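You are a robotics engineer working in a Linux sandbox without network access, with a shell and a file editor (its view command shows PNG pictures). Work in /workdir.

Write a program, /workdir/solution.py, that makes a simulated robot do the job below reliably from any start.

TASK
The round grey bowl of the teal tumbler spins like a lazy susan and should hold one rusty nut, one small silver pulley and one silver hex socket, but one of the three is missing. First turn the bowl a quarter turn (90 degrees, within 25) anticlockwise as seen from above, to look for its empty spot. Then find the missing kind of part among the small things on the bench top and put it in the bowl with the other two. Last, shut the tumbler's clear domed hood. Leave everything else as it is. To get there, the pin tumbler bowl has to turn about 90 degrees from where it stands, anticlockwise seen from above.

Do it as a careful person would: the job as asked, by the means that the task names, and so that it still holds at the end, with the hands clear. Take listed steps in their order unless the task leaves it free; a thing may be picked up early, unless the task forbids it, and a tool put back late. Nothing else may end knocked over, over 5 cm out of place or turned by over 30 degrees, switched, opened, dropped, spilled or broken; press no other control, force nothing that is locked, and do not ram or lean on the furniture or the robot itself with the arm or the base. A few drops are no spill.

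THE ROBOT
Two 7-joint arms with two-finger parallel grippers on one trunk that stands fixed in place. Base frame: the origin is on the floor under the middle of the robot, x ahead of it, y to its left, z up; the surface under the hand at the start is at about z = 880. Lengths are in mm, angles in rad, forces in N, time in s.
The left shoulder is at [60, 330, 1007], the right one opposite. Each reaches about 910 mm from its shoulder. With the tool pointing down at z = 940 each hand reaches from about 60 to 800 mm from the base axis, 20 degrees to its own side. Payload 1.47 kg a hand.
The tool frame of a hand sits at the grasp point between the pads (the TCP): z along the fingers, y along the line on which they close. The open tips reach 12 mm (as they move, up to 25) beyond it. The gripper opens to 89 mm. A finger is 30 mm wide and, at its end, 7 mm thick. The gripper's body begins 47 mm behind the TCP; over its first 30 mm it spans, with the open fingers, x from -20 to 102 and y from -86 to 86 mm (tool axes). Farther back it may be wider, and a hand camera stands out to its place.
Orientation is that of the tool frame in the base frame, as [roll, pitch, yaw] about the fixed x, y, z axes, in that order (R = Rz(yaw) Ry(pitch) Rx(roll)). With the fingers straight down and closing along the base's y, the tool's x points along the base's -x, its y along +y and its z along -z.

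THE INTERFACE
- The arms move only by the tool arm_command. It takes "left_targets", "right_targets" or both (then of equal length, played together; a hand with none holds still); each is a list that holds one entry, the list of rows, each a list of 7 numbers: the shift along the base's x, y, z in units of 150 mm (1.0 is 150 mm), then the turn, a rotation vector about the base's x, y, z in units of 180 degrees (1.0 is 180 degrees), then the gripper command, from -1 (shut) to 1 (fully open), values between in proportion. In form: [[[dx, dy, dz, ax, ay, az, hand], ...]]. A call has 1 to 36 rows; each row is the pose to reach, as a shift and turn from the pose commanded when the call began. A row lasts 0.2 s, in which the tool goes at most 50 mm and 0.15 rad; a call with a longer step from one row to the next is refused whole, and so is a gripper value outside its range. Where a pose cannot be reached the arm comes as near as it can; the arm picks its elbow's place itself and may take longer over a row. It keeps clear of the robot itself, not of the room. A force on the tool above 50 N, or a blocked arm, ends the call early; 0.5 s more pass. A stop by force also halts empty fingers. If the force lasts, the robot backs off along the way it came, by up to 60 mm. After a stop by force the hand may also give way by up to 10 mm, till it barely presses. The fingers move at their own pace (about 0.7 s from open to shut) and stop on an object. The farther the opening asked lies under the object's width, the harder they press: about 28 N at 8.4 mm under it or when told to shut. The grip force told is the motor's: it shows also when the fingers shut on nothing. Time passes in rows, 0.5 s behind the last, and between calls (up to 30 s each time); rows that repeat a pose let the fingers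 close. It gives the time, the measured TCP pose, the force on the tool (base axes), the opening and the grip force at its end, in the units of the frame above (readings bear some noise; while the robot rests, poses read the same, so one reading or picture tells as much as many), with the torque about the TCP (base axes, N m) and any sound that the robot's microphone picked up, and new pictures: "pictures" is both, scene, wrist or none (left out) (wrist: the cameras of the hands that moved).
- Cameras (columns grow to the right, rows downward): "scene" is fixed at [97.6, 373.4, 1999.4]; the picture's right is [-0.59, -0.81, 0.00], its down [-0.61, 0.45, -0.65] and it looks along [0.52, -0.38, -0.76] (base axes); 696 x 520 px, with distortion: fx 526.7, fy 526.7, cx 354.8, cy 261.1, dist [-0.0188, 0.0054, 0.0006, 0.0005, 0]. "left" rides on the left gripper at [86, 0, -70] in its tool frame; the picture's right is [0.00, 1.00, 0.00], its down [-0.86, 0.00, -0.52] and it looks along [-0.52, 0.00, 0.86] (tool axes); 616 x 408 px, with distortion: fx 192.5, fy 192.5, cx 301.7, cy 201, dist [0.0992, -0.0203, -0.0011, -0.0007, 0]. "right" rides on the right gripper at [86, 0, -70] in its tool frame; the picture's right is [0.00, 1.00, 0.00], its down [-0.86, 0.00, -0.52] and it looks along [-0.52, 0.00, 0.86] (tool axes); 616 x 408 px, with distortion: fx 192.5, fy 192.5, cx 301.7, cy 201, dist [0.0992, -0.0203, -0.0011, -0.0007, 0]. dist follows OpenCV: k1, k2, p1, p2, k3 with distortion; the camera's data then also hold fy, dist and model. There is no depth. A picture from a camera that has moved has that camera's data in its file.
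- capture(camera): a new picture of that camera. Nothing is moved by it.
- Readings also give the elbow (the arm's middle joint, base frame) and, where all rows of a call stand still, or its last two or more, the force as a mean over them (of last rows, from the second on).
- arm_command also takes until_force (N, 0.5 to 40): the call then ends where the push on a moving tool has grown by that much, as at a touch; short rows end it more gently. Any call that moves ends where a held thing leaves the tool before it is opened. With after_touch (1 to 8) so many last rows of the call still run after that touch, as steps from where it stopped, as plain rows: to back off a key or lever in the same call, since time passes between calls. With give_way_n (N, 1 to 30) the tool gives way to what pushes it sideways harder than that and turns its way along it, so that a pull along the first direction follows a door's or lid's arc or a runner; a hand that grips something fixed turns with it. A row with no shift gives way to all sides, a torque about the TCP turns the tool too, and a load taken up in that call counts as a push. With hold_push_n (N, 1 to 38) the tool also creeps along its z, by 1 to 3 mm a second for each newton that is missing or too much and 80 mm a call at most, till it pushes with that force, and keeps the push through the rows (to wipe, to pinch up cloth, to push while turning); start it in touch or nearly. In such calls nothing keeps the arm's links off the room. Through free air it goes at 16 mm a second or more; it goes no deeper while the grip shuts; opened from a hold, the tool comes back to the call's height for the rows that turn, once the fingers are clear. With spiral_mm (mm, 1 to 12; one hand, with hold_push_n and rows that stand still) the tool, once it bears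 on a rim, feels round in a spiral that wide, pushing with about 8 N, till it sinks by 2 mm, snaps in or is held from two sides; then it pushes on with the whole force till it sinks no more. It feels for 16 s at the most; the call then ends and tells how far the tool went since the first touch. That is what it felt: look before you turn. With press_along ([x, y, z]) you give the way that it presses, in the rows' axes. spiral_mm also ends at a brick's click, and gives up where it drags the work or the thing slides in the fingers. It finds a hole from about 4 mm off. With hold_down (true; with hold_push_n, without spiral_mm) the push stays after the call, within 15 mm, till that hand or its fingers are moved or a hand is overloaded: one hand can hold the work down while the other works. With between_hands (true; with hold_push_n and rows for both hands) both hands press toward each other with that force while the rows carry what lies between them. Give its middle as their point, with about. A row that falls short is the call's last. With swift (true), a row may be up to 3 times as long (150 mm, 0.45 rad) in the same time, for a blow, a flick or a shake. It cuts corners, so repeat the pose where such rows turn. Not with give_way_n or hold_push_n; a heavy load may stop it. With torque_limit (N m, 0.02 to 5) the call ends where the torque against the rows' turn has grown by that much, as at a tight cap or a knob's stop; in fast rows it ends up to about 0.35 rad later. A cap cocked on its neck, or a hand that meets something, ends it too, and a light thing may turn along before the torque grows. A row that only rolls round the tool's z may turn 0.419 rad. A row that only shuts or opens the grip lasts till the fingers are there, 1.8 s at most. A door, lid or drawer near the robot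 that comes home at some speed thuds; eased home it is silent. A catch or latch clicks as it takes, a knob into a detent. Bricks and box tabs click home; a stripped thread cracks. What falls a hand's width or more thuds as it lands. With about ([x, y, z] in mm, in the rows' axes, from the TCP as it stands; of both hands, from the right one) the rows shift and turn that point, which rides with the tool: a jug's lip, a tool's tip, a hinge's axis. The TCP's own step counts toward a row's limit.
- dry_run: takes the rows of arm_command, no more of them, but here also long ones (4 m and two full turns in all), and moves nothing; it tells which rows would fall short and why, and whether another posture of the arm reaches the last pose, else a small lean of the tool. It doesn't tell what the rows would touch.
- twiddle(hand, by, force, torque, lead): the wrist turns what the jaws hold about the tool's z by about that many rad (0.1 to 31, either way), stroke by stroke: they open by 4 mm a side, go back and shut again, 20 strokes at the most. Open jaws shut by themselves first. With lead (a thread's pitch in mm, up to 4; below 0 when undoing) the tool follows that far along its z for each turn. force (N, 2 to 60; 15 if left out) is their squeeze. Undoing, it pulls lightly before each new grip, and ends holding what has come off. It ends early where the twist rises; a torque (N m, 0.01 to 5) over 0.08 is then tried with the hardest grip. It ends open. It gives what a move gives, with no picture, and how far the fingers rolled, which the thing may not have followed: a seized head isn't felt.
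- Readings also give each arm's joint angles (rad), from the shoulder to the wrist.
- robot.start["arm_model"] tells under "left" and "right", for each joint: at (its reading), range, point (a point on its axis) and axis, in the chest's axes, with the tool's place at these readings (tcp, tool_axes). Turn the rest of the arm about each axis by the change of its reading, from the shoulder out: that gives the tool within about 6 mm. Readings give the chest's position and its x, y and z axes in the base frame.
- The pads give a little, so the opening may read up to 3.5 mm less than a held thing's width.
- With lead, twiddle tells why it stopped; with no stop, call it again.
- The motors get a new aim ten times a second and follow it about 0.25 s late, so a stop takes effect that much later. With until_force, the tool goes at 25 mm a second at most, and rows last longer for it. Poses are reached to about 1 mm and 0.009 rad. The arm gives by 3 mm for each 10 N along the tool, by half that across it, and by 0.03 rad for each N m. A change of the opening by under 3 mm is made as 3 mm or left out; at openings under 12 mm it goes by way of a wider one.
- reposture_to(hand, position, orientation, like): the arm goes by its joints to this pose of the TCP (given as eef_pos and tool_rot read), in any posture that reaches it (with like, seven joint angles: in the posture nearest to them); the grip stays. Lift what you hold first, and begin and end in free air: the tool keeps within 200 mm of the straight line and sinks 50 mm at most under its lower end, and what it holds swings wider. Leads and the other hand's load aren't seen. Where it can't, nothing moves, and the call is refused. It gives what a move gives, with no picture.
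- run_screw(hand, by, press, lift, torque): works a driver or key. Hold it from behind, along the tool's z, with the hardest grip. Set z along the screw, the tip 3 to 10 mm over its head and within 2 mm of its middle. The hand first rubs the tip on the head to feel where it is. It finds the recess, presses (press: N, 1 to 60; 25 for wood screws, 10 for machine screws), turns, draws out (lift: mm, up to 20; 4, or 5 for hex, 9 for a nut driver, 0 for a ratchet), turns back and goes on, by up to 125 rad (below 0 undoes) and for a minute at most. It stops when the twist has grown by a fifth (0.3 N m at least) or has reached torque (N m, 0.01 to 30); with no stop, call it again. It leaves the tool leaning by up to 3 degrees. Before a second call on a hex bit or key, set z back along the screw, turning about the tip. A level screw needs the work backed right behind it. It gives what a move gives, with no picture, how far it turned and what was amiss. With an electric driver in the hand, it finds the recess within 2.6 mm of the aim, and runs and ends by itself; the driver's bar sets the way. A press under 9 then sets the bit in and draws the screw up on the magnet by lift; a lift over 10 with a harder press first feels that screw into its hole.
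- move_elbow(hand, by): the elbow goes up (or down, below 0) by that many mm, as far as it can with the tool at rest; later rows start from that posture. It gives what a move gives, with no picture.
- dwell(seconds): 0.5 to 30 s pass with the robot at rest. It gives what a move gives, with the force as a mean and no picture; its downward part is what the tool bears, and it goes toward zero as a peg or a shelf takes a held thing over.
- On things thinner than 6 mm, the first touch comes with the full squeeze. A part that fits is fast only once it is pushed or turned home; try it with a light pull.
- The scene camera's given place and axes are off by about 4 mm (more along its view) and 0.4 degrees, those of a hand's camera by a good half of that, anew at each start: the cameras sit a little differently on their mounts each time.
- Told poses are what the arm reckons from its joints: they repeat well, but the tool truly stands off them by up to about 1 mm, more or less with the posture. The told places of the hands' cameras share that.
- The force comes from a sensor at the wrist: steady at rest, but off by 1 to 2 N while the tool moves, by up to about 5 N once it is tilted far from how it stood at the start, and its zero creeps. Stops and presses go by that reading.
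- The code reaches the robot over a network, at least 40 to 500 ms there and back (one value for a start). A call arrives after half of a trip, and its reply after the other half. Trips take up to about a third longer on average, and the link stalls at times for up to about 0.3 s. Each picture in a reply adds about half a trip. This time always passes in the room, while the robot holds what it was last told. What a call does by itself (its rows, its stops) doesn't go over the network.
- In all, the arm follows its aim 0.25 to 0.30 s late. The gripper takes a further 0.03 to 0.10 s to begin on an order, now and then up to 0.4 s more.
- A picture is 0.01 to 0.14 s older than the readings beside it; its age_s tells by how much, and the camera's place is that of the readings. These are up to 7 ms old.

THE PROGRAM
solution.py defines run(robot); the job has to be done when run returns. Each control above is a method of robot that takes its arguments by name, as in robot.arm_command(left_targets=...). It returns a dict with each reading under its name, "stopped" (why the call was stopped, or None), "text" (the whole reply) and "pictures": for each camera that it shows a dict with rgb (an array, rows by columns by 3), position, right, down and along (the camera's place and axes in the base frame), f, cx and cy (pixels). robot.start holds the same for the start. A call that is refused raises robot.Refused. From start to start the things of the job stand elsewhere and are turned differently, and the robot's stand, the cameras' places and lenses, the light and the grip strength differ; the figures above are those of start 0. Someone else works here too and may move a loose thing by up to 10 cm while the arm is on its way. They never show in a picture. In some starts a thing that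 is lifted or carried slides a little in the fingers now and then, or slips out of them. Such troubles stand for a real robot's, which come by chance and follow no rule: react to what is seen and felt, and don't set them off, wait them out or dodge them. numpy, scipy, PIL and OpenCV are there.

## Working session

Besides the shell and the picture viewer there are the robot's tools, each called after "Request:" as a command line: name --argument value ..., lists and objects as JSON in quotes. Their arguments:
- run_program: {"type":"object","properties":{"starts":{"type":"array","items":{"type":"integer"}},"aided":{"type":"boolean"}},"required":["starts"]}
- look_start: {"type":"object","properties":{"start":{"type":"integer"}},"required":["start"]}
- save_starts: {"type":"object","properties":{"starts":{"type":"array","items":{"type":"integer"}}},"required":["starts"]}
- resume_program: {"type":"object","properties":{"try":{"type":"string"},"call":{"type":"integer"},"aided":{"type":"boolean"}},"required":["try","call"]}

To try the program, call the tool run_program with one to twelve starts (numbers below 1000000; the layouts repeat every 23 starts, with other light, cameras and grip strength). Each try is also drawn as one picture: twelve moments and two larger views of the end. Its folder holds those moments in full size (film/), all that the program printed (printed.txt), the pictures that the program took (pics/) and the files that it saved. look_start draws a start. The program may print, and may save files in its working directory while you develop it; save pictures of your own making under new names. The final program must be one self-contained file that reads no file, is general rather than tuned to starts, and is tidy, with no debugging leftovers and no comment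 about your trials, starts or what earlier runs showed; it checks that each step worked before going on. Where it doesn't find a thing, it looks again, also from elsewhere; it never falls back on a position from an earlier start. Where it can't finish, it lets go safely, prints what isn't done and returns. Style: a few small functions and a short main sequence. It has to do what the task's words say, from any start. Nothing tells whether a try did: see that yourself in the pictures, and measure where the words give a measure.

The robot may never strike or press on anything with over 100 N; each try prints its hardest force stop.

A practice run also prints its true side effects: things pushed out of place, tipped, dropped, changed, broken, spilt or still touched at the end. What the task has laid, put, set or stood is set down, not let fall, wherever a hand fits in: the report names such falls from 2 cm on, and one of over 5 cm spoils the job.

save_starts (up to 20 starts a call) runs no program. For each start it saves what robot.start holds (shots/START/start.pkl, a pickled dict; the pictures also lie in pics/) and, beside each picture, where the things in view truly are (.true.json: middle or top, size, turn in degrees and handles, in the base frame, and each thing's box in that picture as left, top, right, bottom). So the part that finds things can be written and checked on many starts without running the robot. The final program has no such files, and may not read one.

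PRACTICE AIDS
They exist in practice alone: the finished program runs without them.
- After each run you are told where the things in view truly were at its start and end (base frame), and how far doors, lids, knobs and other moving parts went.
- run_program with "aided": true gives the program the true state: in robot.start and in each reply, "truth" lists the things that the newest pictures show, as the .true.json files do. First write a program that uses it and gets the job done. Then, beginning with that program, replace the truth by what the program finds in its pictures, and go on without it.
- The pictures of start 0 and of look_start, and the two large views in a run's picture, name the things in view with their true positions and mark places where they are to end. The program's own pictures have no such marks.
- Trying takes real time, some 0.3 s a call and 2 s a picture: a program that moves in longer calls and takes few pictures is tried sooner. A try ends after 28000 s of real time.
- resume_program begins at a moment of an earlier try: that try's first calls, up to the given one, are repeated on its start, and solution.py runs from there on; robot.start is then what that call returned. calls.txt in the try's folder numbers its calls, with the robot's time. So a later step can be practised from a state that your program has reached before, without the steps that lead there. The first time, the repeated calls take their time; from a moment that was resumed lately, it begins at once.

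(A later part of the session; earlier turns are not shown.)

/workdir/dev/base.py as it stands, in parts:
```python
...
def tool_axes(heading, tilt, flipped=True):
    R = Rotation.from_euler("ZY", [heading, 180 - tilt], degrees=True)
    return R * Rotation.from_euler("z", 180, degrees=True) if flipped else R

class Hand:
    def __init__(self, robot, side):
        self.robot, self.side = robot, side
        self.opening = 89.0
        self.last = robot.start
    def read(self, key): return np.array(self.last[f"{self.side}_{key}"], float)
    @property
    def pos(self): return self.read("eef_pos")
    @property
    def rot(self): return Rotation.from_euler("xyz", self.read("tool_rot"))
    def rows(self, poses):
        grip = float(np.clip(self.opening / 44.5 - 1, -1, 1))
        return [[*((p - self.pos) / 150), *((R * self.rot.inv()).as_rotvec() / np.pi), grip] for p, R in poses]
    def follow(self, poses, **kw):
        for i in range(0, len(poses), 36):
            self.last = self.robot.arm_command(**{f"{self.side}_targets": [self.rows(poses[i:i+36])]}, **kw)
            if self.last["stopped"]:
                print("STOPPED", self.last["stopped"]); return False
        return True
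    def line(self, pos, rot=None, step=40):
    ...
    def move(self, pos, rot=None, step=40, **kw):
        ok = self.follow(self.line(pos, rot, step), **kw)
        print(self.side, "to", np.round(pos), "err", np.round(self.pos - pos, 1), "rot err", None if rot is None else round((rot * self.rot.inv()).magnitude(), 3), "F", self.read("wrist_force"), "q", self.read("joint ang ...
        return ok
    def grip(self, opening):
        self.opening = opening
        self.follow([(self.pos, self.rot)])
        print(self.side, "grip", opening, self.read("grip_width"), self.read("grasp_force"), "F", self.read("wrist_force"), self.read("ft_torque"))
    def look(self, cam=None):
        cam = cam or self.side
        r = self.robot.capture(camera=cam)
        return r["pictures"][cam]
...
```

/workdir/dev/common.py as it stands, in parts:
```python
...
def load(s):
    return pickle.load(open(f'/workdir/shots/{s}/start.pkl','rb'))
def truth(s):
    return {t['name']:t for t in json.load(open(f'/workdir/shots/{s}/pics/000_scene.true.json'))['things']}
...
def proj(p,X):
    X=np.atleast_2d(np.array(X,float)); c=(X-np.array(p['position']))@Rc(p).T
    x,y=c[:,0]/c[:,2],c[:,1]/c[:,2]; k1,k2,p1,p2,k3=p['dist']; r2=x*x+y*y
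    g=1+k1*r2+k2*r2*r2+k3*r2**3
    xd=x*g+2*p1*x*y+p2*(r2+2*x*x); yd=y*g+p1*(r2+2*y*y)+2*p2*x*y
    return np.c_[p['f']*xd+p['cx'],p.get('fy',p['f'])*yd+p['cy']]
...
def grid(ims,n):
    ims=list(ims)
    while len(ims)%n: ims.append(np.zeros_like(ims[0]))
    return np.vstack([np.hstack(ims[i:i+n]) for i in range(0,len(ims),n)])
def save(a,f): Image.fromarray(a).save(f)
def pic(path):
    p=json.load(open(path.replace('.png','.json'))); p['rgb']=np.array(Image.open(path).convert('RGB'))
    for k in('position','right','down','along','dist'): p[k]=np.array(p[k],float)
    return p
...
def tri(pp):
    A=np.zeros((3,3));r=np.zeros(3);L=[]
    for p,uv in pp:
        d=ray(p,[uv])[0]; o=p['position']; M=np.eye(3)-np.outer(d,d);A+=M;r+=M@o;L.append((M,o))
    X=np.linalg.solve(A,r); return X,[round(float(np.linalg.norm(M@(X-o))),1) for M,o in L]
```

Request:
run_program --starts '[2]' --aided true

```text
start 2: the program ran to its end; ended at 109 s after 98 calls; force stops 1, the hardest at 62 N; side effects: none; picture: runs/004_start2/film.png
truly, at the start (base frame, mm): pin tumbler bowl middle [664.0, 130.0, 988.0], turned to -0.0 degrees (shut 0.0, open 360.0); sixteen millimeter hex socket middle [431.0, -46.0, 897.0], turned 10.0 degrees; pin tumbler bowl floor top [664.0, 130.0, 976.0], turned -90.0 degrees; pin tumbler hood middle [766.0, 130.0, 1227.0], turned to 110.0 degrees (shut 0.0, open 110.0); settled yellow quart paint can middle [425.0, -450.0, 941.0], turned -90.0 degrees; powder coat oven door middle [535.0, 570.0, 1068.0], turned to -0.0 degrees (shut 0.0, open 85.0); paint shaker lid middle [659.0, -250.0, 1124.0], turned to -0.0 degrees (shut 0.0, open 110.0); paint shaker timer dial middle [541.0, -332.0, 924.0], turned to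 0.0 degrees (shut 0.0, open 120.0); powder coat oven timer dial middle [531.0, 448.0, 924.0], turned to 0.0 degrees (shut 0.0, open 120.0); lead screw coupler middle [558.0, 300.0, 892.0], turned 90.0 degrees; paint shaker cradle middle [664.0, -250.0, 998.0], slid to -0.0 (shut -30.0, open 30.0); pin tumbler start button middle [556.0, 190.0, 905.0], slid to -0.0 (shut 0.0, open 3.0); paint shaker start button middle [546.0, -170.0, 905.0], slid to -0.0 (shut 0.0, open 3.0); powder coat oven heat dial middle [531.0, 570.0, 924.0], turned to 0.0 degrees (shut 0.0, open 120.0); belt pulley middle [634.0, 130.0, 984.0], turned 90.0 degrees
truly, at the end (base frame, mm): pin tumbler bowl middle [662.0, 129.0, 988.0], turned to 89.0 degrees (shut 0.0, open 360.0); sixteen millimeter hex socket middle [431.0, -46.0, 897.0], turned 10.0 degrees; pin tumbler hood middle [650.0, 129.0, 1054.0], turned to -0.0 degrees (shut 0.0, open 110.0); pin tumbler timer dial middle [548.0, 68.0, 924.0], turned to 0.0 degrees (shut 0.0, open 120.0); pin tumbler start button middle [554.0, 190.0, 905.0], slid to -0.0 (shut 0.0, open 3.0); belt pulley middle [660.0, 100.0, 984.0], turned 178.0 degrees; pin tumbler middle [668.0, 129.0, 990.0], turned -90.0 degrees; lead screw coupler middle [558.0, 300.0, 892.0], turned 90.0 degrees; settled yellow quart paint can middle [425.0, -450.0, 941.0], turned -90.0 degrees; paint shaker lid middle [659.0, -250.0, 1124.0], turned to -0.0 degrees (shut 0.0, open 110.0); paint shaker timer dial middle [541.0, -332.0, 924.0], turned to 0.0 degrees (shut 0.0, open 120.0); powder coat oven timer dial middle [531.0, 448.0, 924.0], turned to 0.0 degrees (shut 0.0, open 120.0); paint shaker start button middle [546.0, -170.0, 905.0], slid to -0.0 (shut 0.0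, open 3.0); paint shaker cradle middle [664.0, -250.0, 998.0], slid to -0.0 (shut -30.0, open 30.0)
truly, parts that move: pin tumbler bowl turns from 0 (shut) to 360 (open) degrees: -0 at the start, -0.2 to 89.3 on the way, 89 at the end; pin tumbler hood turns from 0 (shut) to 110 (open) degrees: 110 at the start, -0 to 110 on the way, -0 at the end; powder coat oven door turns from 0 (shut) to 85 (open) degrees: -0 at the start, -0 to -0 on the way, -0 at the end; paint shaker lid turns from 0 (shut) to 110 (open) degrees: -0 at the start, -0 to -0 on the way, -0 at the end; paint shaker timer dial turns from 0 (shut) to 120 (open) degrees: 0 at the start, 0 to 0 on the way, 0 at the end; powder coat oven timer dial turns from 0 (shut) to 120 (open) degrees: 0 at the start, 0 to 0 on the way, 0 at the end; paint shaker cradle slides from -30 (shut) to 30 (open) mm: -0 at the start, -0 to -0 on the way, -0 at the end; pin tumbler start button slides from 0 (shut) to 3 (open) mm: -0 at the start, -0 to -0 on the way, -0 at the end
0.26 -0.04] 69.8 [ 1.333 -0.452 -0.656  2.018 -1.431  0.771  1.321] 67.6 []
60 F [18.7 -8.3 -3.1] [-0.07 -0.32 -0.25] 69.8 [ 1.288 -0.536 -0.578  2.152 -1.456  0.812  1.374] 58.4 []
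50 F [20.9 -8.8  0. ] [-0.31 -0.55 -0.08] 69.4 [ 1.274 -0.585 -0.545  2.26  -1.484  0.848  1.456] 49.4 []
40 F [24.3 -8.7  0. ] [-1.03 -0.68  0.19] 69.4 [ 1.271 -0.607 -0.552  2.351 -1.491  0.846  1.518] 39.0 []
STOPPED stopped in row 4 (left hand): the held thing left the tool; the commanded pose is now the measured one
30 F [ 0.3 -0.4  0.4] [0.01 0.03 0.07] 0.0 [ 1.272 -0.6   -0.553  2.433 -1.478  0.853  1.52 ] 23.2 []
20 F [ 0.2 -0.4  0.2] [0.03 0.03 0.09] 0.0 [ 1.251 -0.518 -0.62   2.47  -1.578  0.744  1.665] 14.0 []
10 F [ 0.4 -0.2  1. ] [ 0.02 -0.03  0.05] 0.0 [ 1.274 -0.422 -0.709  2.475 -1.642  0.658  1.756] 3.5 []
STOPPED stopped in row 4 (left hand): the force on the tool passed its limit at 62 N (the readings are from after the stop); the commanded pose is now the measured one
0 F [-3.8  2.2  3.8] [0.11 0.02 0.08] 0.0 [ 1.267 -0.349 -0.738  2.452 -1.691  0.592  1.831] -0.0 ['heard: thud']
time_s: 103.2
left_eef_pos: [529.0, 127.8, 1013.8]
left_tool_rot: [3.119, -0.996, 0.019]
left_wrist_force: [-3.8, 2.2, 3.8]
left_ft_torque: [0.11, 0.02, 0.08]
left_grip_width: 0.0
left_grasp_force: 20.8
left_joint angles: [1.267, -0.349, -0.738, 2.452, -1.691, 0.592, 1.831]
left_elbow: [75.0, 401.0, 1296.0]
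right_eef_pos: [325.7, -300.2, 1231.2]
right_tool_rot: [3.138, -0.613, -0.002]
right_wrist_force: [-0.7, -2.3, -1.4]
right_ft_torque: [0.28, -0.23, 0.2]
right_grip_width: 88.9
right_grasp_force: 0.0
right_joint angles: [-0.169, -1.075, 0.126, 2.265, 0.152, 1.333, -0.059]
right_elbow: [-169.0, -285.2, 1192.1]
left joints allow a turn about the tool's z of: [4.887, -1.222]
chest position: [0.1, 0.1, 1006.9]
chest axes: [[1.0, -0.0001, 0.0002], [0.0001, 1.0, 0.0], [-0.0002, 0.0, 1.0]]
heard: thud
stops so far: 1, the hardest at 62 N
stopped in row 4 (left hand): the force on the tool passed its limit at 62 N (the readings are from after the stop); the commanded pose is now the measured one
left grip 89 88.5 0.1 F [ 0.2 -0.3 -0.1] [0.02 0.01 0.06]
left to [ 445.  129. 1068.] err [ 1.5  0.2 -0.9] rot err None F [ 0.4 -0.2 -0.2] q [ 1.241 -0.703 -0.469  2.613 -1.445  0.888  1.627] elbow [  33.2  483.  1260.9] t 106.7
left to [ 414.  130. 1150.] err [ 0.9 -0.2  0.4] rot err None F [ 0.1 -0.5 -0.1] q [ 1.274 -0.82  -0.314  2.499 -1.218  1.089  1.422] elbow [  23.2  506.9 1242.9] t 109.0
```

```bash
cd /workdir; cut -c1-210 runs/004_start2/printed.txt | grep -v "^left to\|^right to" | head -44; ls runs/004_start2/pics/*.png | xargs -n1 basename | tr '\n' ' '
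```

```text
left grip 89 88.9 0.1 F [0.2 0.  0. ] [-0.01  0.03  0.02]
left grip 60 60.1 0.0 F [0.  0.  0.1] [0.01 0.   0.  ]
left grip 45 44.9 0.1 F [0.2 0.1 0. ] [-0.01  0.03  0.  ]
left grip 35 34.7 0.0 F [0.1 0.  0. ] [0.   0.02 0.01]
left grip 25 25.0 0.1 F [ 0.  -0.1 -0.1] [0.02 0.   0.01]
left grip 0 0.0 21.4 F [0.1 0.  0.1] [0.   0.01 0.01]
left grip 35 34.7 0.1 F [0.1 0.  0.1] [-0.01  0.02  0.  ]
left grip 89 88.9 0.2 F [ 0.2 -0.1  0. ] [0.03 0.02 0.01]
left grip 0 5.5 26.6 F [ 7.6 -3.5  0.1] [-0.01  0.04  0.06]
F [12.8 -3.7  0.2] [-0.19  0.09  0.  ] 5.5 [ 2.288 -0.49  -1.691  1.716 -0.569  1.218 -1.14 ]
F [16.7 -2.9  0.2] [-0.26 -0.23 -0.18] 5.5 [ 2.414 -0.443 -1.787  1.686 -0.557  1.234 -0.845]
F [19.2 -0.6  0.2] [ 0.   -0.4  -0.38] 5.5 [ 2.594 -0.452 -1.909  1.604 -0.586  1.299 -0.546]
43.7
left grip 30 30.0 0.1 F [ 0.1 -0.1  0.1] [0.01 0.01 0.02]
43.5
left grip 0 5.1 26.2 F [ 6.6 -5.7  0.4] [ 0.02  0.06 -0.13]
F [ 14.3 -10.3   0.1] [-0.03  0.08 -0.46] 5.1 [ 2.288 -0.733 -1.513  1.688 -0.827  1.367 -0.988]
F [ 19.6 -10.4   0.5] [-0.29 -0.09 -0.79] 5.1 [ 2.377 -0.661 -1.592  1.658 -0.792  1.365 -0.721]
F [20.5 -7.   0.1] [-0.19 -0.27 -0.88] 5.9 [ 2.52  -0.618 -1.71   1.585 -0.766  1.396 -0.445]
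87.5
left grip 30 30.0 0.0 F [ 0.1 -0.1  0.3] [0.02 0.03 0.02]
88.9
left grip 0 69.8 26.9 F [-0.8 -1.9 -0.2] [-0.04 -0.23  1.41]
100 F [ 4.1 -2.   0. ] [ 0.02 -0.39  0.23] 69.4 [ 1.319  0.03  -1.     1.592 -1.045  0.365  1.108] 100.1 []
90 F [ 5.6 -2.9 -0.1] [-0.15 -0.31  0.43] 69.4 [ 1.395 -0.206 -0.881  1.737 -1.302  0.569  1.223] 88.8 []
80 F [ 7.9 -3.8  0.1] [-0.15 -0.18  0.01] 69.4 [ 1.347 -0.344 -0.737  1.88  -1.384  0.688  1.272] 78.2 []
70 F [14.7 -6.5 -4.1] [-0.18 -0.26 -0.04] 69.8 [ 1.333 -0.452 -0.656  2.018 -1.431  0.771  1.321] 67.6 []
60 F [18.7 -8.3 -3.1] [-0.07 -0.32 -0.25] 69.8 [ 1.288 -0.536 -0.578  2.152 -1.456  0.812  1.374] 58.4 []
50 F [20.9 -8.8  0. ] [-0.31 -0.55 -0.08] 69.4 [ 1.274 -0.585 -0.545  2.26  -1.484  0.848  1.456] 49.4 []
40 F [24.3 -8.7  0. ] [-1.03 -0.68  0.19] 69.4 [ 1.271 -0.607 -0.552  2.351 -1.491  0.846  1.518] 39.0 []
STOPPED stopped in row 4 (left hand): the held thing left the tool; the commanded pose is now the measured one
30 F [ 0.3 -0.4  0.4] [0.01 0.03 0.07] 0.0 [ 1.272 -0.6   -0.553  2.433 -1.478  0.853  1.52 ] 23.2 []
20 F [ 0.2 -0.4  0.2] [0.03 0.03 0.09] 0.0 [ 1.251 -0.518 -0.62   2.47  -1.578  0.744  1.665] 14.0 []
10 F [ 0.4 -0.2  1. ] [ 0.02 -0.03  0.05] 0.0 [ 1.274 -0.422 -0.709  2.475 -1.642  0.658  1.756] 3.5 []
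STOPPED stopped in row 4 (left hand): the force on the tool passed its limit at 62 N (the readings are from after the stop); the commanded pose is now the measured one
0 F [-3.8  2.2  3.8] [0.11 0.02 0.08] 0.0 [ 1.267 -0.349 -0.738  2.452 -1.691  0.592  1.831] -0.0 ['heard: thud']
time_s: 103.2
left_eef_pos: [529.0, 127.8, 1013.8]
left_tool_rot: [3.119, -0.996, 0.019]
left_wrist_force: [-3.8, 2.2, 3.8]
left_ft_torque: [0.11, 0.02, 0.08]
left_grip_width: 0.0
left_grasp_force: 20.8
left_joint angles: [1.267, -0.349, -0.738, 2.452, -1.691, 0.592, 1.831]
000_left.png 000_right.png 000_scene.png 008_right.png 009_left.png 011_right.png 012_left.png 014_right.png 015_left.png 018_right.png 019_left.png 021_right.png 022_left.png 024_right.png 025_left.png 029_right.png 034_left.png 039_left.png 041_scene.png 046_scene.png 047_scene.png 051_scene.png 053_left.png 058_left.png 060_scene.png 065_scene.png 066_scene.png 070_scene.png 072_left.png 076_left.png 078_left.png 081_left.png 083_left.png 085_left.png 087_left.png 090_left.png 092_left.png 094_left.png 097_left.png 099_left.png 101_left.png 104_left.png 106_left.png 107_scene.png 110_left.png 113_left.png 
```

View /workdir/runs/004_start2/film.png

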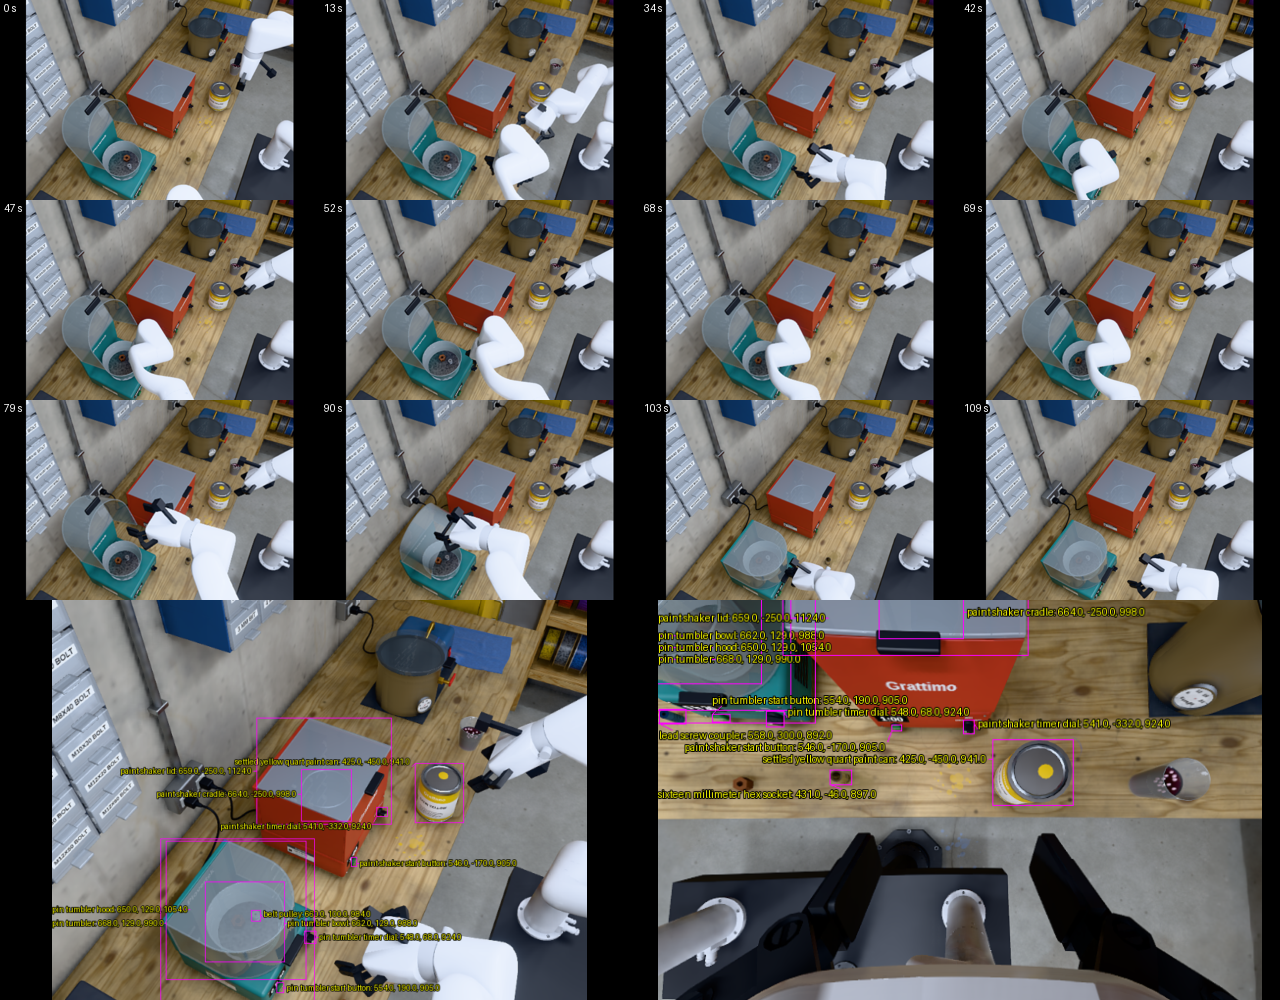

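```bash
cd /workdir; python - <<'EOF'
import sys; sys.path.insert(0,'dev')
from common import *
D='runs/004_start2/pics/'
ims=[]
# planar views through the left tool axis (plane y=130)
for n in (8,14,18,21,24,29):
    p=pic(D+f'{n:03d}_right.png')
    xs=np.arange(380-120,380+120,0.5); zs=np.arange(1150+200,1150-40,-0.5)
    X,Z=np.meshgrid(xs,zs); uv=proj(p,np.c_[X.ravel(),np.full(X.size,130),Z.ravel()]).reshape(*X.shape,2).astype(np.float32)
    im=cv2.remap(p['rgb'],uv[...,0],uv[...,1],cv2.INTER_CUBIC)
    im=(255*(im/255.)**0.6).astype(np.uint8)
    for g in range(0,480,40):
        im[g,::3]=(255,0,0); im[::3,g]=(255,0,0)
    im[400,:]=(0,255,0); im[:,240]=(0,255,0)
    ims.append(im)
save(grid(ims,3),'dev/a.png')
save(grid([cv2.resize(pic(D+f'{n:03d}_left.png')['rgb'][104:404,150:450],(400,400)) for n in (39,78,81,85,90,94,97,99,101,106,110,113)],4),'dev/b.png')
EOF
```

```text
(no output)
```

View /workdir/dev/a.png

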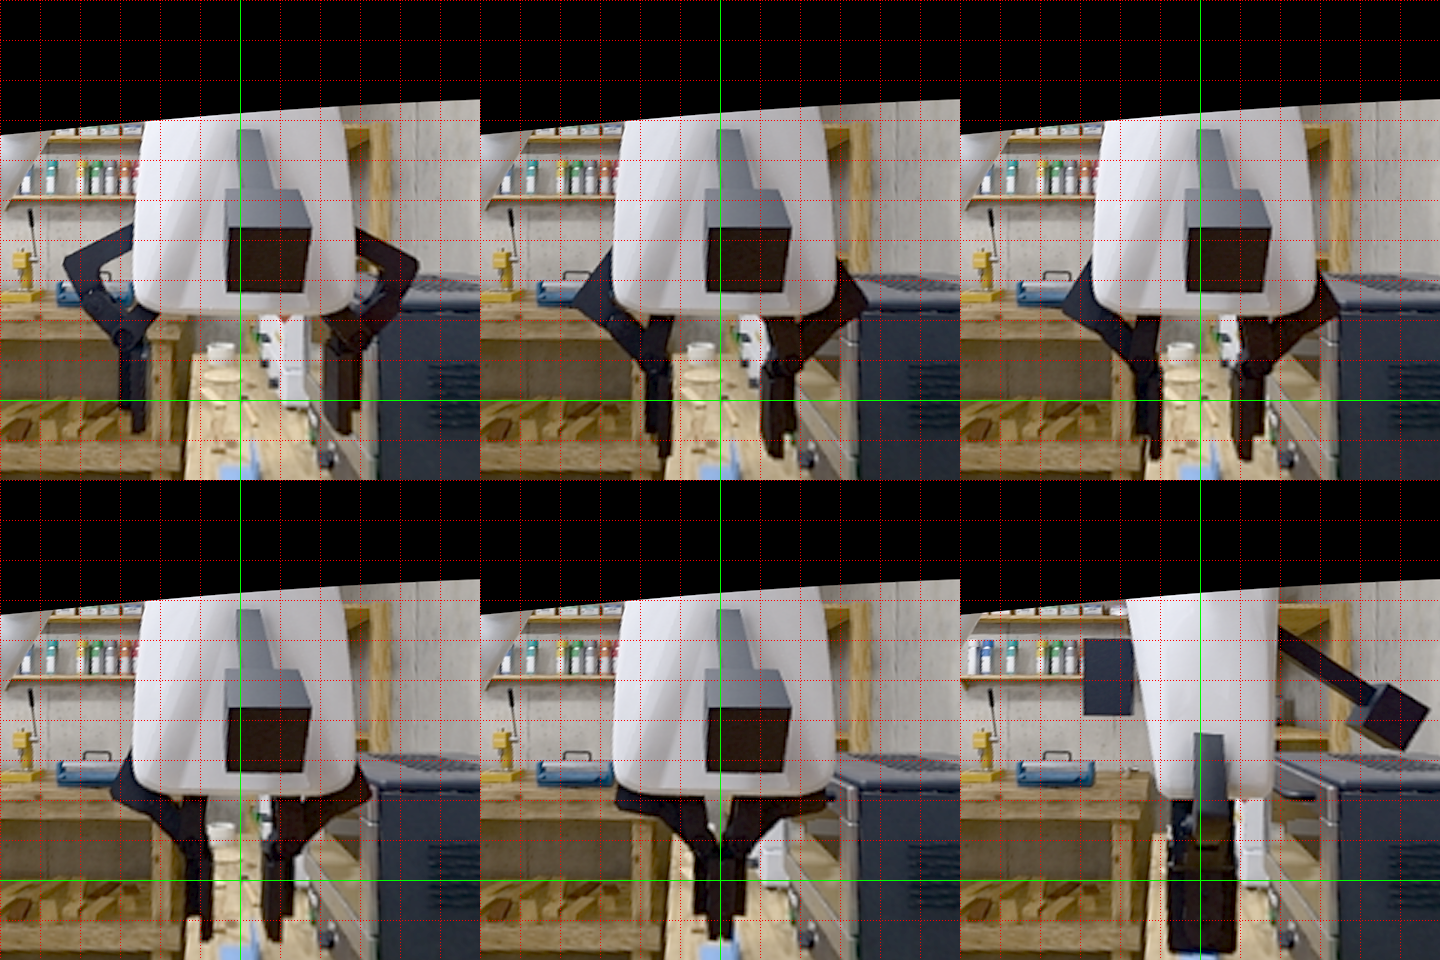

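View /workdir/dev/b.png

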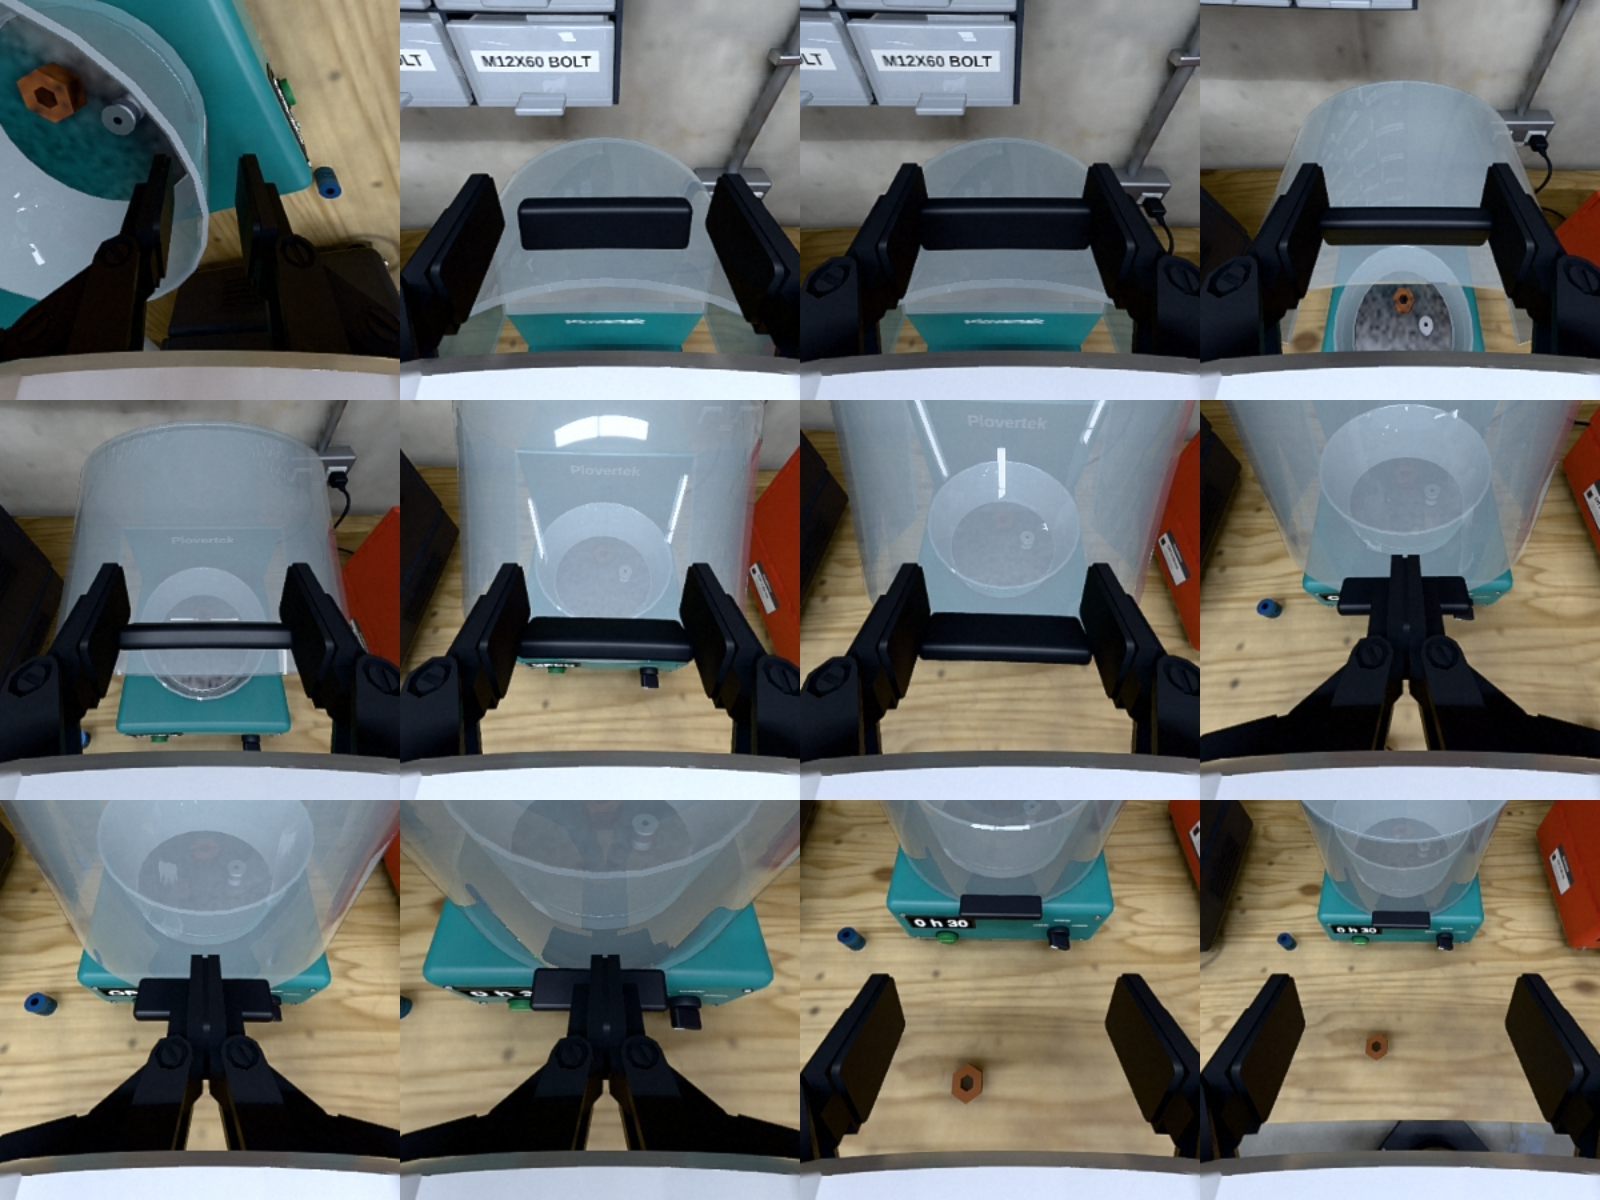

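```bash
cd /workdir
python - <<'EOF'
s=open('dev/base.py').read()
s=s.replace('''        self.last = robot.start
    def read''','''        self.last = robot.start
        self.sync()
    def sync(self):
        self.pos = self.read("eef_pos"); self.rot = Rotation.from_euler("xyz", self.read("tool_rot"))
    def read''')
s=s.replace('''    @property
    def pos(self): return self.read("eef_pos")
    @property
    def rot(self): return Rotation.from_euler("xyz", self.read("tool_rot"))
''','')
s=s.replace('''print("STOPPED", self.last["stopped"]); return False
''','''print("STOPPED", self.last["stopped"]); self.sync(); return False
            self.pos, self.rot = poses[i:i+36][-1]
''')
s=s.replace('''np.round(self.pos - pos, 1), "rot err", None if rot is None else round((rot * self.rot.inv()).magnitude(), 3)''','''np.round(self.read("eef_pos") - pos, 1), "rot err", None if rot is None else round((rot * Rotation.from_euler("xyz", self.read("tool_rot")).inv()).magnitude(), 3)''')
open('dev/base.py','w').write(s)
EOF
cat > dev/e3.py <<'EOF'
def tab_pose(B, ang):
    tilt = 55 + 25 * ang / 110
    R = tool_axes(0, tilt)
    return B + [106, 0, 1101] + Rotation.from_euler("y", ang, degrees=True).apply([-225, 0, -118]) - R.apply([0, 0, 5]), R
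def run(robot):
    T = truth(robot.start)
    B = np.array(T["pin tumbler bowl"]["centre"]) * [1, 1, 0]
    L, R = Hand(robot, "left"), Hand(robot, "right")
    log = []
    def snap(h, name):
        r = robot.capture(camera=h.side)
        log.append(dict(name=name, pic=r["pictures"][h.side], r={k: v for k, v in r.items() if k != "pictures"}))
    R.move([327, -300, 1230], tool_axes(-90, 0, False))
    R.move([327, -300, 1230], tool_axes(0, 0, True))
    L.opening = 35
    L.move([380, 170, 1030], tool_axes(0, 0, False))
    R.move([380, -90, 1080], tool_axes(75, 110, True))
    for h in (0, 90, 135, 180):
        L.move([380, 170, 1030], tool_axes(h, 0, False)); snap(R, f"hand{h}")
    R.move([360, -250, 1200], tool_axes(0, 45, True))
    L.move([330, 330, 1200], tool_axes(0, 40, True))
    R.move(B + [-230, -180, 1170], tool_axes(0, 50, True)); snap(R, "gap0")
    R.move(B + [-130, -180, 1170], tool_axes(0, 45, True)); snap(R, "gap1")
    R.opening = 35
    R.move(B + [-130, -180, 1050], tool_axes(0, 50, True)); snap(R, "gap2")
    R.move(B + [-50, -180, 1050], tool_axes(0, 45, True)); snap(R, "gap3")
    R.move(B + [20, -180, 1020], tool_axes(0, 45, True)); snap(R, "gap4")
    # knuckle against the shaker, then the tumbler
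    R.move(B + [-40, -172, 1000], tool_axes(0, 45, True))
    R.move(B + [-40, -200, 1000], step=3, until_force=2); print("shaker touch", R.read("eef_pos") - B, R.read("grip_width"))
    R.move(B + [-40, -172, 1000])
    R.move(B + [-40, -160, 1000])
    R.move(B + [-40, -160, 900], step=3, until_force=2); print("base top touch", R.read("eef_pos") - B)
    R.move(B + [-40, -172, 1000])
    R.grip(0)
    R.move(B + [-40, -180, 915])
    R.move(B + [-40, -140, 915], step=3, until_force=2); print("base side touch", R.read("eef_pos") - B)
    R.move(B + [-40, -180, 915])
    R.move(B + [-40, -220, 915], step=3, until_force=2); print("shaker low touch", R.read("eef_pos") - B)
    R.move(B + [-40, -180, 915])
    R.move(B + [-40, -180, 880], step=3, until_force=2); print("bench touch", R.read("eef_pos") - B)
    R.move(B + [-40, -180, 1000])
    R.move(B + [-230, -180, 1100])
    R.move([300, -330, 1200])
    L.opening = 89
    L.move(B + [-200, 0, 1180], tool_axes(0, 60, True)); snap(L, "bowl")
    print({k: v for k, v in truth(log[-1]["r"]).items() if k in ("pin tumbler", "belt pulley") or "nut" in k})
    p, Q = tab_pose(B, 110)
    L.move(p - Q.apply([0, 0, 180]), Q)
    L.move(p - Q.apply([0, 0, 60]), Q)
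    L.move(p, Q, step=15)
    L.grip(66)
    for a in range(110, 0, -10):
        L.follow([tab_pose(B, x) for x in np.linspace(a - 2.5, a - 10, 4)] if a > 10 else [tab_pose(B, x) for x in np.linspace(9, 0, 10)])
        print(a - 10, "F", L.read("wrist_force"), L.read("ft_torque"), L.read("grip_width"), L.read("grasp_force"), truth(robot.capture(camera="left")).get("pin tumbler hood", {}).get("now"), [l for l in L.last["text"].split("\n") if "heard" in l])
    L.follow([tab_pose(B, x) for x in np.linspace(-0.5, -4, 8)], until_force=8)
    print(L.read("wrist_force"), L.read("eef_pos") - tab_pose(B, 0)[0], L.last["text"].split("\n")[-4:])
    L.grip(89)
    L.move(L.pos - L.rot.apply([0, 0, 100])); L.look()
    pickle.dump(log, open("log.pkl", "wb"))
EOF
cat dev/base.py dev/e3.py > solution.py
```

```text
(no output)
```

Request:
run_program --starts '[20]' --aided true

```text
start 20: the program ran to its end; ended at 107 s after 72 calls; force stops 0; side effects: none; picture: runs/005_start20/film.png
truly, at the start (base frame, mm): pin tumbler bowl middle [714.0, 80.0, 988.0], turned to -0.0 degrees (shut 0.0, open 360.0); sixteen millimeter hex socket middle [792.0, -105.0, 897.0], turned -153.0 degrees; pin tumbler bowl floor top [714.0, 80.0, 976.0], turned -90.0 degrees; pin tumbler hood middle [816.0, 80.0, 1227.0], turned to 110.0 degrees (shut 0.0, open 110.0); powder coat oven door middle [585.0, 520.0, 1068.0], turned to -0.0 degrees (shut 0.0, open 85.0); settled yellow quart paint can middle [475.0, -500.0, 941.0], turned -90.0 degrees; paint shaker lid middle [709.0, -300.0, 1124.0], turned to -0.0 degrees (shut 0.0, open 110.0); powder coat oven timer dial middle [581.0, 398.0, 924.0], turned to 0.0 degrees (shut 0.0, open 120.0); paint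 shaker timer dial middle [591.0, -382.0, 924.0], turned to 0.0 degrees (shut 0.0, open 120.0); paint shaker start button middle [596.0, -220.0, 905.0], slid to -0.0 (shut 0.0, open 3.0); powder coat oven heat dial middle [581.0, 520.0, 924.0], turned to 0.0 degrees (shut 0.0, open 120.0); lead screw coupler middle [608.0, 250.0, 892.0], turned 90.0 degrees
truly, at the end (base frame, mm): pin tumbler bowl middle [713.0, 79.0, 988.0], turned to 0.2 degrees (shut 0.0, open 360.0); sixteen millimeter hex socket middle [792.0, -105.0, 897.0], turned -153.0 degrees; pin tumbler bowl floor top [713.0, 79.0, 976.0], turned -90.0 degrees; pin tumbler hood middle [702.0, 79.0, 1054.0], turned to -0.0 degrees (shut 0.0, open 110.0); pin tumbler timer dial middle [599.0, 18.0, 924.0], turned to 0.0 degrees (shut 0.0, open 120.0); pin tumbler start button middle [606.0, 140.0, 905.0], slid to -0.0 (shut 0.0, open 3.0); belt pulley middle [683.0, 79.0, 984.0], turned 90.0 degrees; pin tumbler middle [719.0, 79.0, 990.0], turned -91.0 degrees; lead screw coupler middle [608.0, 250.0, 892.0], turned 90.0 degrees; paint shaker start button middle [596.0, -220.0, 905.0], slid to -0.0 (shut 0.0, open 3.0); powder coat oven timer dial middle [581.0, 398.0, 924.0], turned to 0.0 degrees (shut 0.0, open 120.0); settled yellow quart paint can middle [475.0, -500.0, 941.0], turned -90.0 degrees; paint shaker timer dial middle [591.0, -382.0, 924.0], turned to 0.0 degrees (shut 0.0, open 120.0); paint shaker lid middle [709.0, -300.0, 1124.0], turned to -0.0 degrees (shut 0.0, open 110.0); paint shaker cradle middle [714.0, -300.0, 998.0], slid to -0.0 (shut -30.0, open 30.0); pin tumbler cord middle [917.0, -55.0, 936.0]
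truly, parts that move: pin tumbler bowl turns from 0 (shut) to 360 (open) degrees: -0 at the start, -0 to 0.2 on the way, 0.2 at the end; pin tumbler hood turns from 0 (shut) to 110 (open) degrees: 110 at the start, -0 to 110 on the way, -0 at the end; powder coat oven door turns from 0 (shut) to 85 (open) degrees: -0 at the start, -0 to -0 on the way, -0 at the end; paint shaker lid turns from 0 (shut) to 110 (open) degrees: -0 at the start, -0 to -0 on the way, -0 at the end; powder coat oven timer dial turns from 0 (shut) to 120 (open) degrees: 0 at the start, 0 to 0 on the way, 0 at the end; paint shaker timer dial turns from 0 (shut) to 120 (open) degrees: 0 at the start, 0 to 0 on the way, 0 at the end; paint shaker start button slides from 0 (shut) to 3 (open) mm: -0 at the start, -0 to -0 on the way, -0 at the end; powder coat oven heat dial turns from 0 (shut) to 120 (open) degrees: 0 at the start, 0 to 0 on the way, 0 at the end
 t 66.8
left to [ 514.   80. 1180.] err [ 0.1 -0.2 -0.1] rot err 0.005 F [ 2.6 -1.9 -0.6] q [ 0.682 -0.384 -0.024  2.213 -1.059  0.658  1.311] elbow [  14.1  369.  1298.2] t 69.2
{'belt pulley': {'name': 'belt pulley', 'centre': [684.0, 80.0, 984.0], 'size': [18.0, 17.0, 16.0], 'yaw': 90.0, 'tilt': 0, 'foot_top_z': [976.0, 992.0]}, 'pin tumbler': {'name': 'pin tumbler', 'centre': [720.0, 80.0, 990.0], 'size': [220.0, 220.0, 220.0], 'yaw': -90.0, 'tilt': 0, 'foot_top_z': [880.0, 1100.0]}}
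left to [ 604.   80. 1385.] err [ 0.4  0.2 -0.4] rot err 0.007 F [ 3.6 -2.1 -1. ] q [ 0.581 -0.15  -0.033  1.665 -1.169  0.59   1.192] elbow [  68.1  326.7 1305. ] t 71.5
left to [ 722.   80. 1364.] err [-0.7  0.2  1. ] rot err 0.005 F [ 3.5 -2.1 -0.7] q [ 0.489  0.206 -0.094  1.328 -1.059  0.445  1.108] elbow [ 161.   282.  1283.1] t 73.8
left to [ 781.   80. 1354.] err [ 0.2  0.1 -0.4] rot err 0.004 F [ 3.3 -2.3 -0.6] q [ 0.421  0.435 -0.073  1.061 -0.929  0.429  0.979] elbow [ 218.   264.  1250.9] t 76.1
left grip 66 69.6 19.3 F [ 3.6  0.6 -0.7] [-0.03 -0.01  0.78]
100 F [ 6.7  0.  -0.2] [ 0.15 -0.27  0.27] 69.6 19.8 100.0 []
90 F [6.3 0.2 0.1] [ 0.25 -0.2   0.23] 69.6 19.4 89.3 []
80 F [ 6.3  0.  -1. ] [ 0.22 -0.06  0.36] 70.1 19.3 78.5 []
70 F [ 9.  -0.2 -0.6] [ 0.05 -0.04 -0.13] 70.1 19.2 67.7 []
60 F [12.5 -2.  -0.9] [ 0.18 -0.1   0.68] 70.1 19.1 57.0 []
50 F [19.1 -3.7 -0.7] [ 0.24 -0.15  0.53] 70.1 19.2 46.5 []
40 F [27.4 -6.8 -0.9] [ 0.07 -0.38  0.27] 70.1 19.5 36.7 []
STOPPED stopped in row 4 (left hand): the held thing left the tool; the commanded pose is now the measured one
30 F [ 2.7 -0.1 -1.2] [0.13 0.1  0.24] 66.0 0.5 25.6 []
20 F [7.2 1.7 1.3] [0.07 0.02 0.32] 66.5 1.6 15.0 []
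10 F [ 3.9 -0.5  0.8] [0.15 0.17 0.1 ] 66.0 0.2 4.0 []
0 F [-8.1  8.9 20.7] [0.76 0.27 0.35] 81.6 16.8 -0.0 []
STOPPED stopped in row 4 (left hand): the held thing left the tool; the commanded pose is now the measured one
[-0.9 -2.   1. ] [-1.00423978 -6.8         1.93211782] ["left joints allow a turn about the tool's z of: [4.887, -1.222]", 'chest position: [0.1, -0.1, 1007.1]', 'chest axes: [[1.0, 0.0, 0.0001], [0.0, 1.0, 0.0], [-0.0001, 0.0, 1.0]]', 'stopped in row 4 (left hand): the held thing left the tool; the commanded pose is now the measured one']
left grip 89 86.9 0.0 F [-1.3 -4.5  2.4] [0.24 0.14 0.29]
left to [ 508.   74. 1045.] err [ 0.6  1.4 -0.5] rot err None F [ 2.7 -1.7 -0.7] q [ 0.595 -0.269  0.014  2.395 -1.302  0.494  1.644] elbow [  37.   344.8 1303. ] t 106.0
```

```bash
cd /workdir; grep -B2 "touch" runs/005_start20/printed.txt | cut -c1-220 | grep -v "^--"; python - <<'EOF'
import sys; sys.path.insert(0,'dev')
from common import *
log=pickle.load(open('runs/005_start20/log.pkl','rb'))
g=lambda a:(255*(a/255.)**0.7).astype(np.uint8)
save(grid([g(l['pic']['rgb']) for l in log[:9]],3),'dev/a.png')
EOF
```

```text
STOPPED stopped in row 6 (right hand): the force on the tool changed by as much as was asked; the commanded pose now lies on the row's line, as far along as the tool got
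right to [ 674. -120. 1000.] err [ 0.  17.5  0.1] rot err None F [0.1 0.5 0. ] q [-1.662 -0.539  1.977  1.983  0.473  0.229  0.136] elbow [ 122.8 -167.2 1248. ] t 41.1
shaker touch [ -40.  -182.5 1000.1] 34.8
STOPPED stopped in row 21 (right hand): the force on the tool changed by as much as was asked; the commanded pose now lies on the row's line, as far along as the tool got
right to [674. -80. 900.] err [ 0.2  0.2 45.4] rot err None F [ 0.1 -0.8  0.4] q [-1.756 -0.627  2.136  1.979  0.546  0.131  0.145] elbow [ 139.  -147.1 1227.9] t 48.0
base top touch [ -39.8 -159.8  945.4]
STOPPED stopped in row 9 (right hand): the force on the tool changed by as much as was asked; the commanded pose now lies on the row's line, as far along as the tool got
right to [674. -60. 915.] err [  0.4 -21.8   0.3] rot err None F [-0.1 -1.   0.2] q [-1.829 -0.654  2.234  1.991  0.592  0.056  0.112] elbow [ 152.2 -142.8 1220. ] t 54.6
base side touch [ -39.6 -161.8  915.3]
STOPPED stopped in row 9 (right hand): the force on the tool changed by as much as was asked; the commanded pose now lies on the row's line, as far along as the tool got
right to [ 674. -140.  915.] err [-0.5 21.5  0.1] rot err None F [-0.2  0.   0. ] q [-1.902 -0.574  2.285  2.063  0.585 -0.005  0.035] elbow [ 158.9 -165.1 1234.1] t 58.2
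shaker low touch [ -40.5 -198.5  915.1]
STOPPED stopped in row 4 (right hand): the force on the tool changed by as much as was asked; the commanded pose now lies on the row's line, as far along as the tool got
right to [ 674. -100.  880.] err [-0.1  0.8 28.1] rot err None F [ 0.  -0.6  0.8] q [-1.88  -0.623  2.281  2.026  0.597  0.01   0.07 ] elbow [ 158.  -153.  1225.1] t 60.9
bench touch [ -40.1 -179.2  908.1]
```

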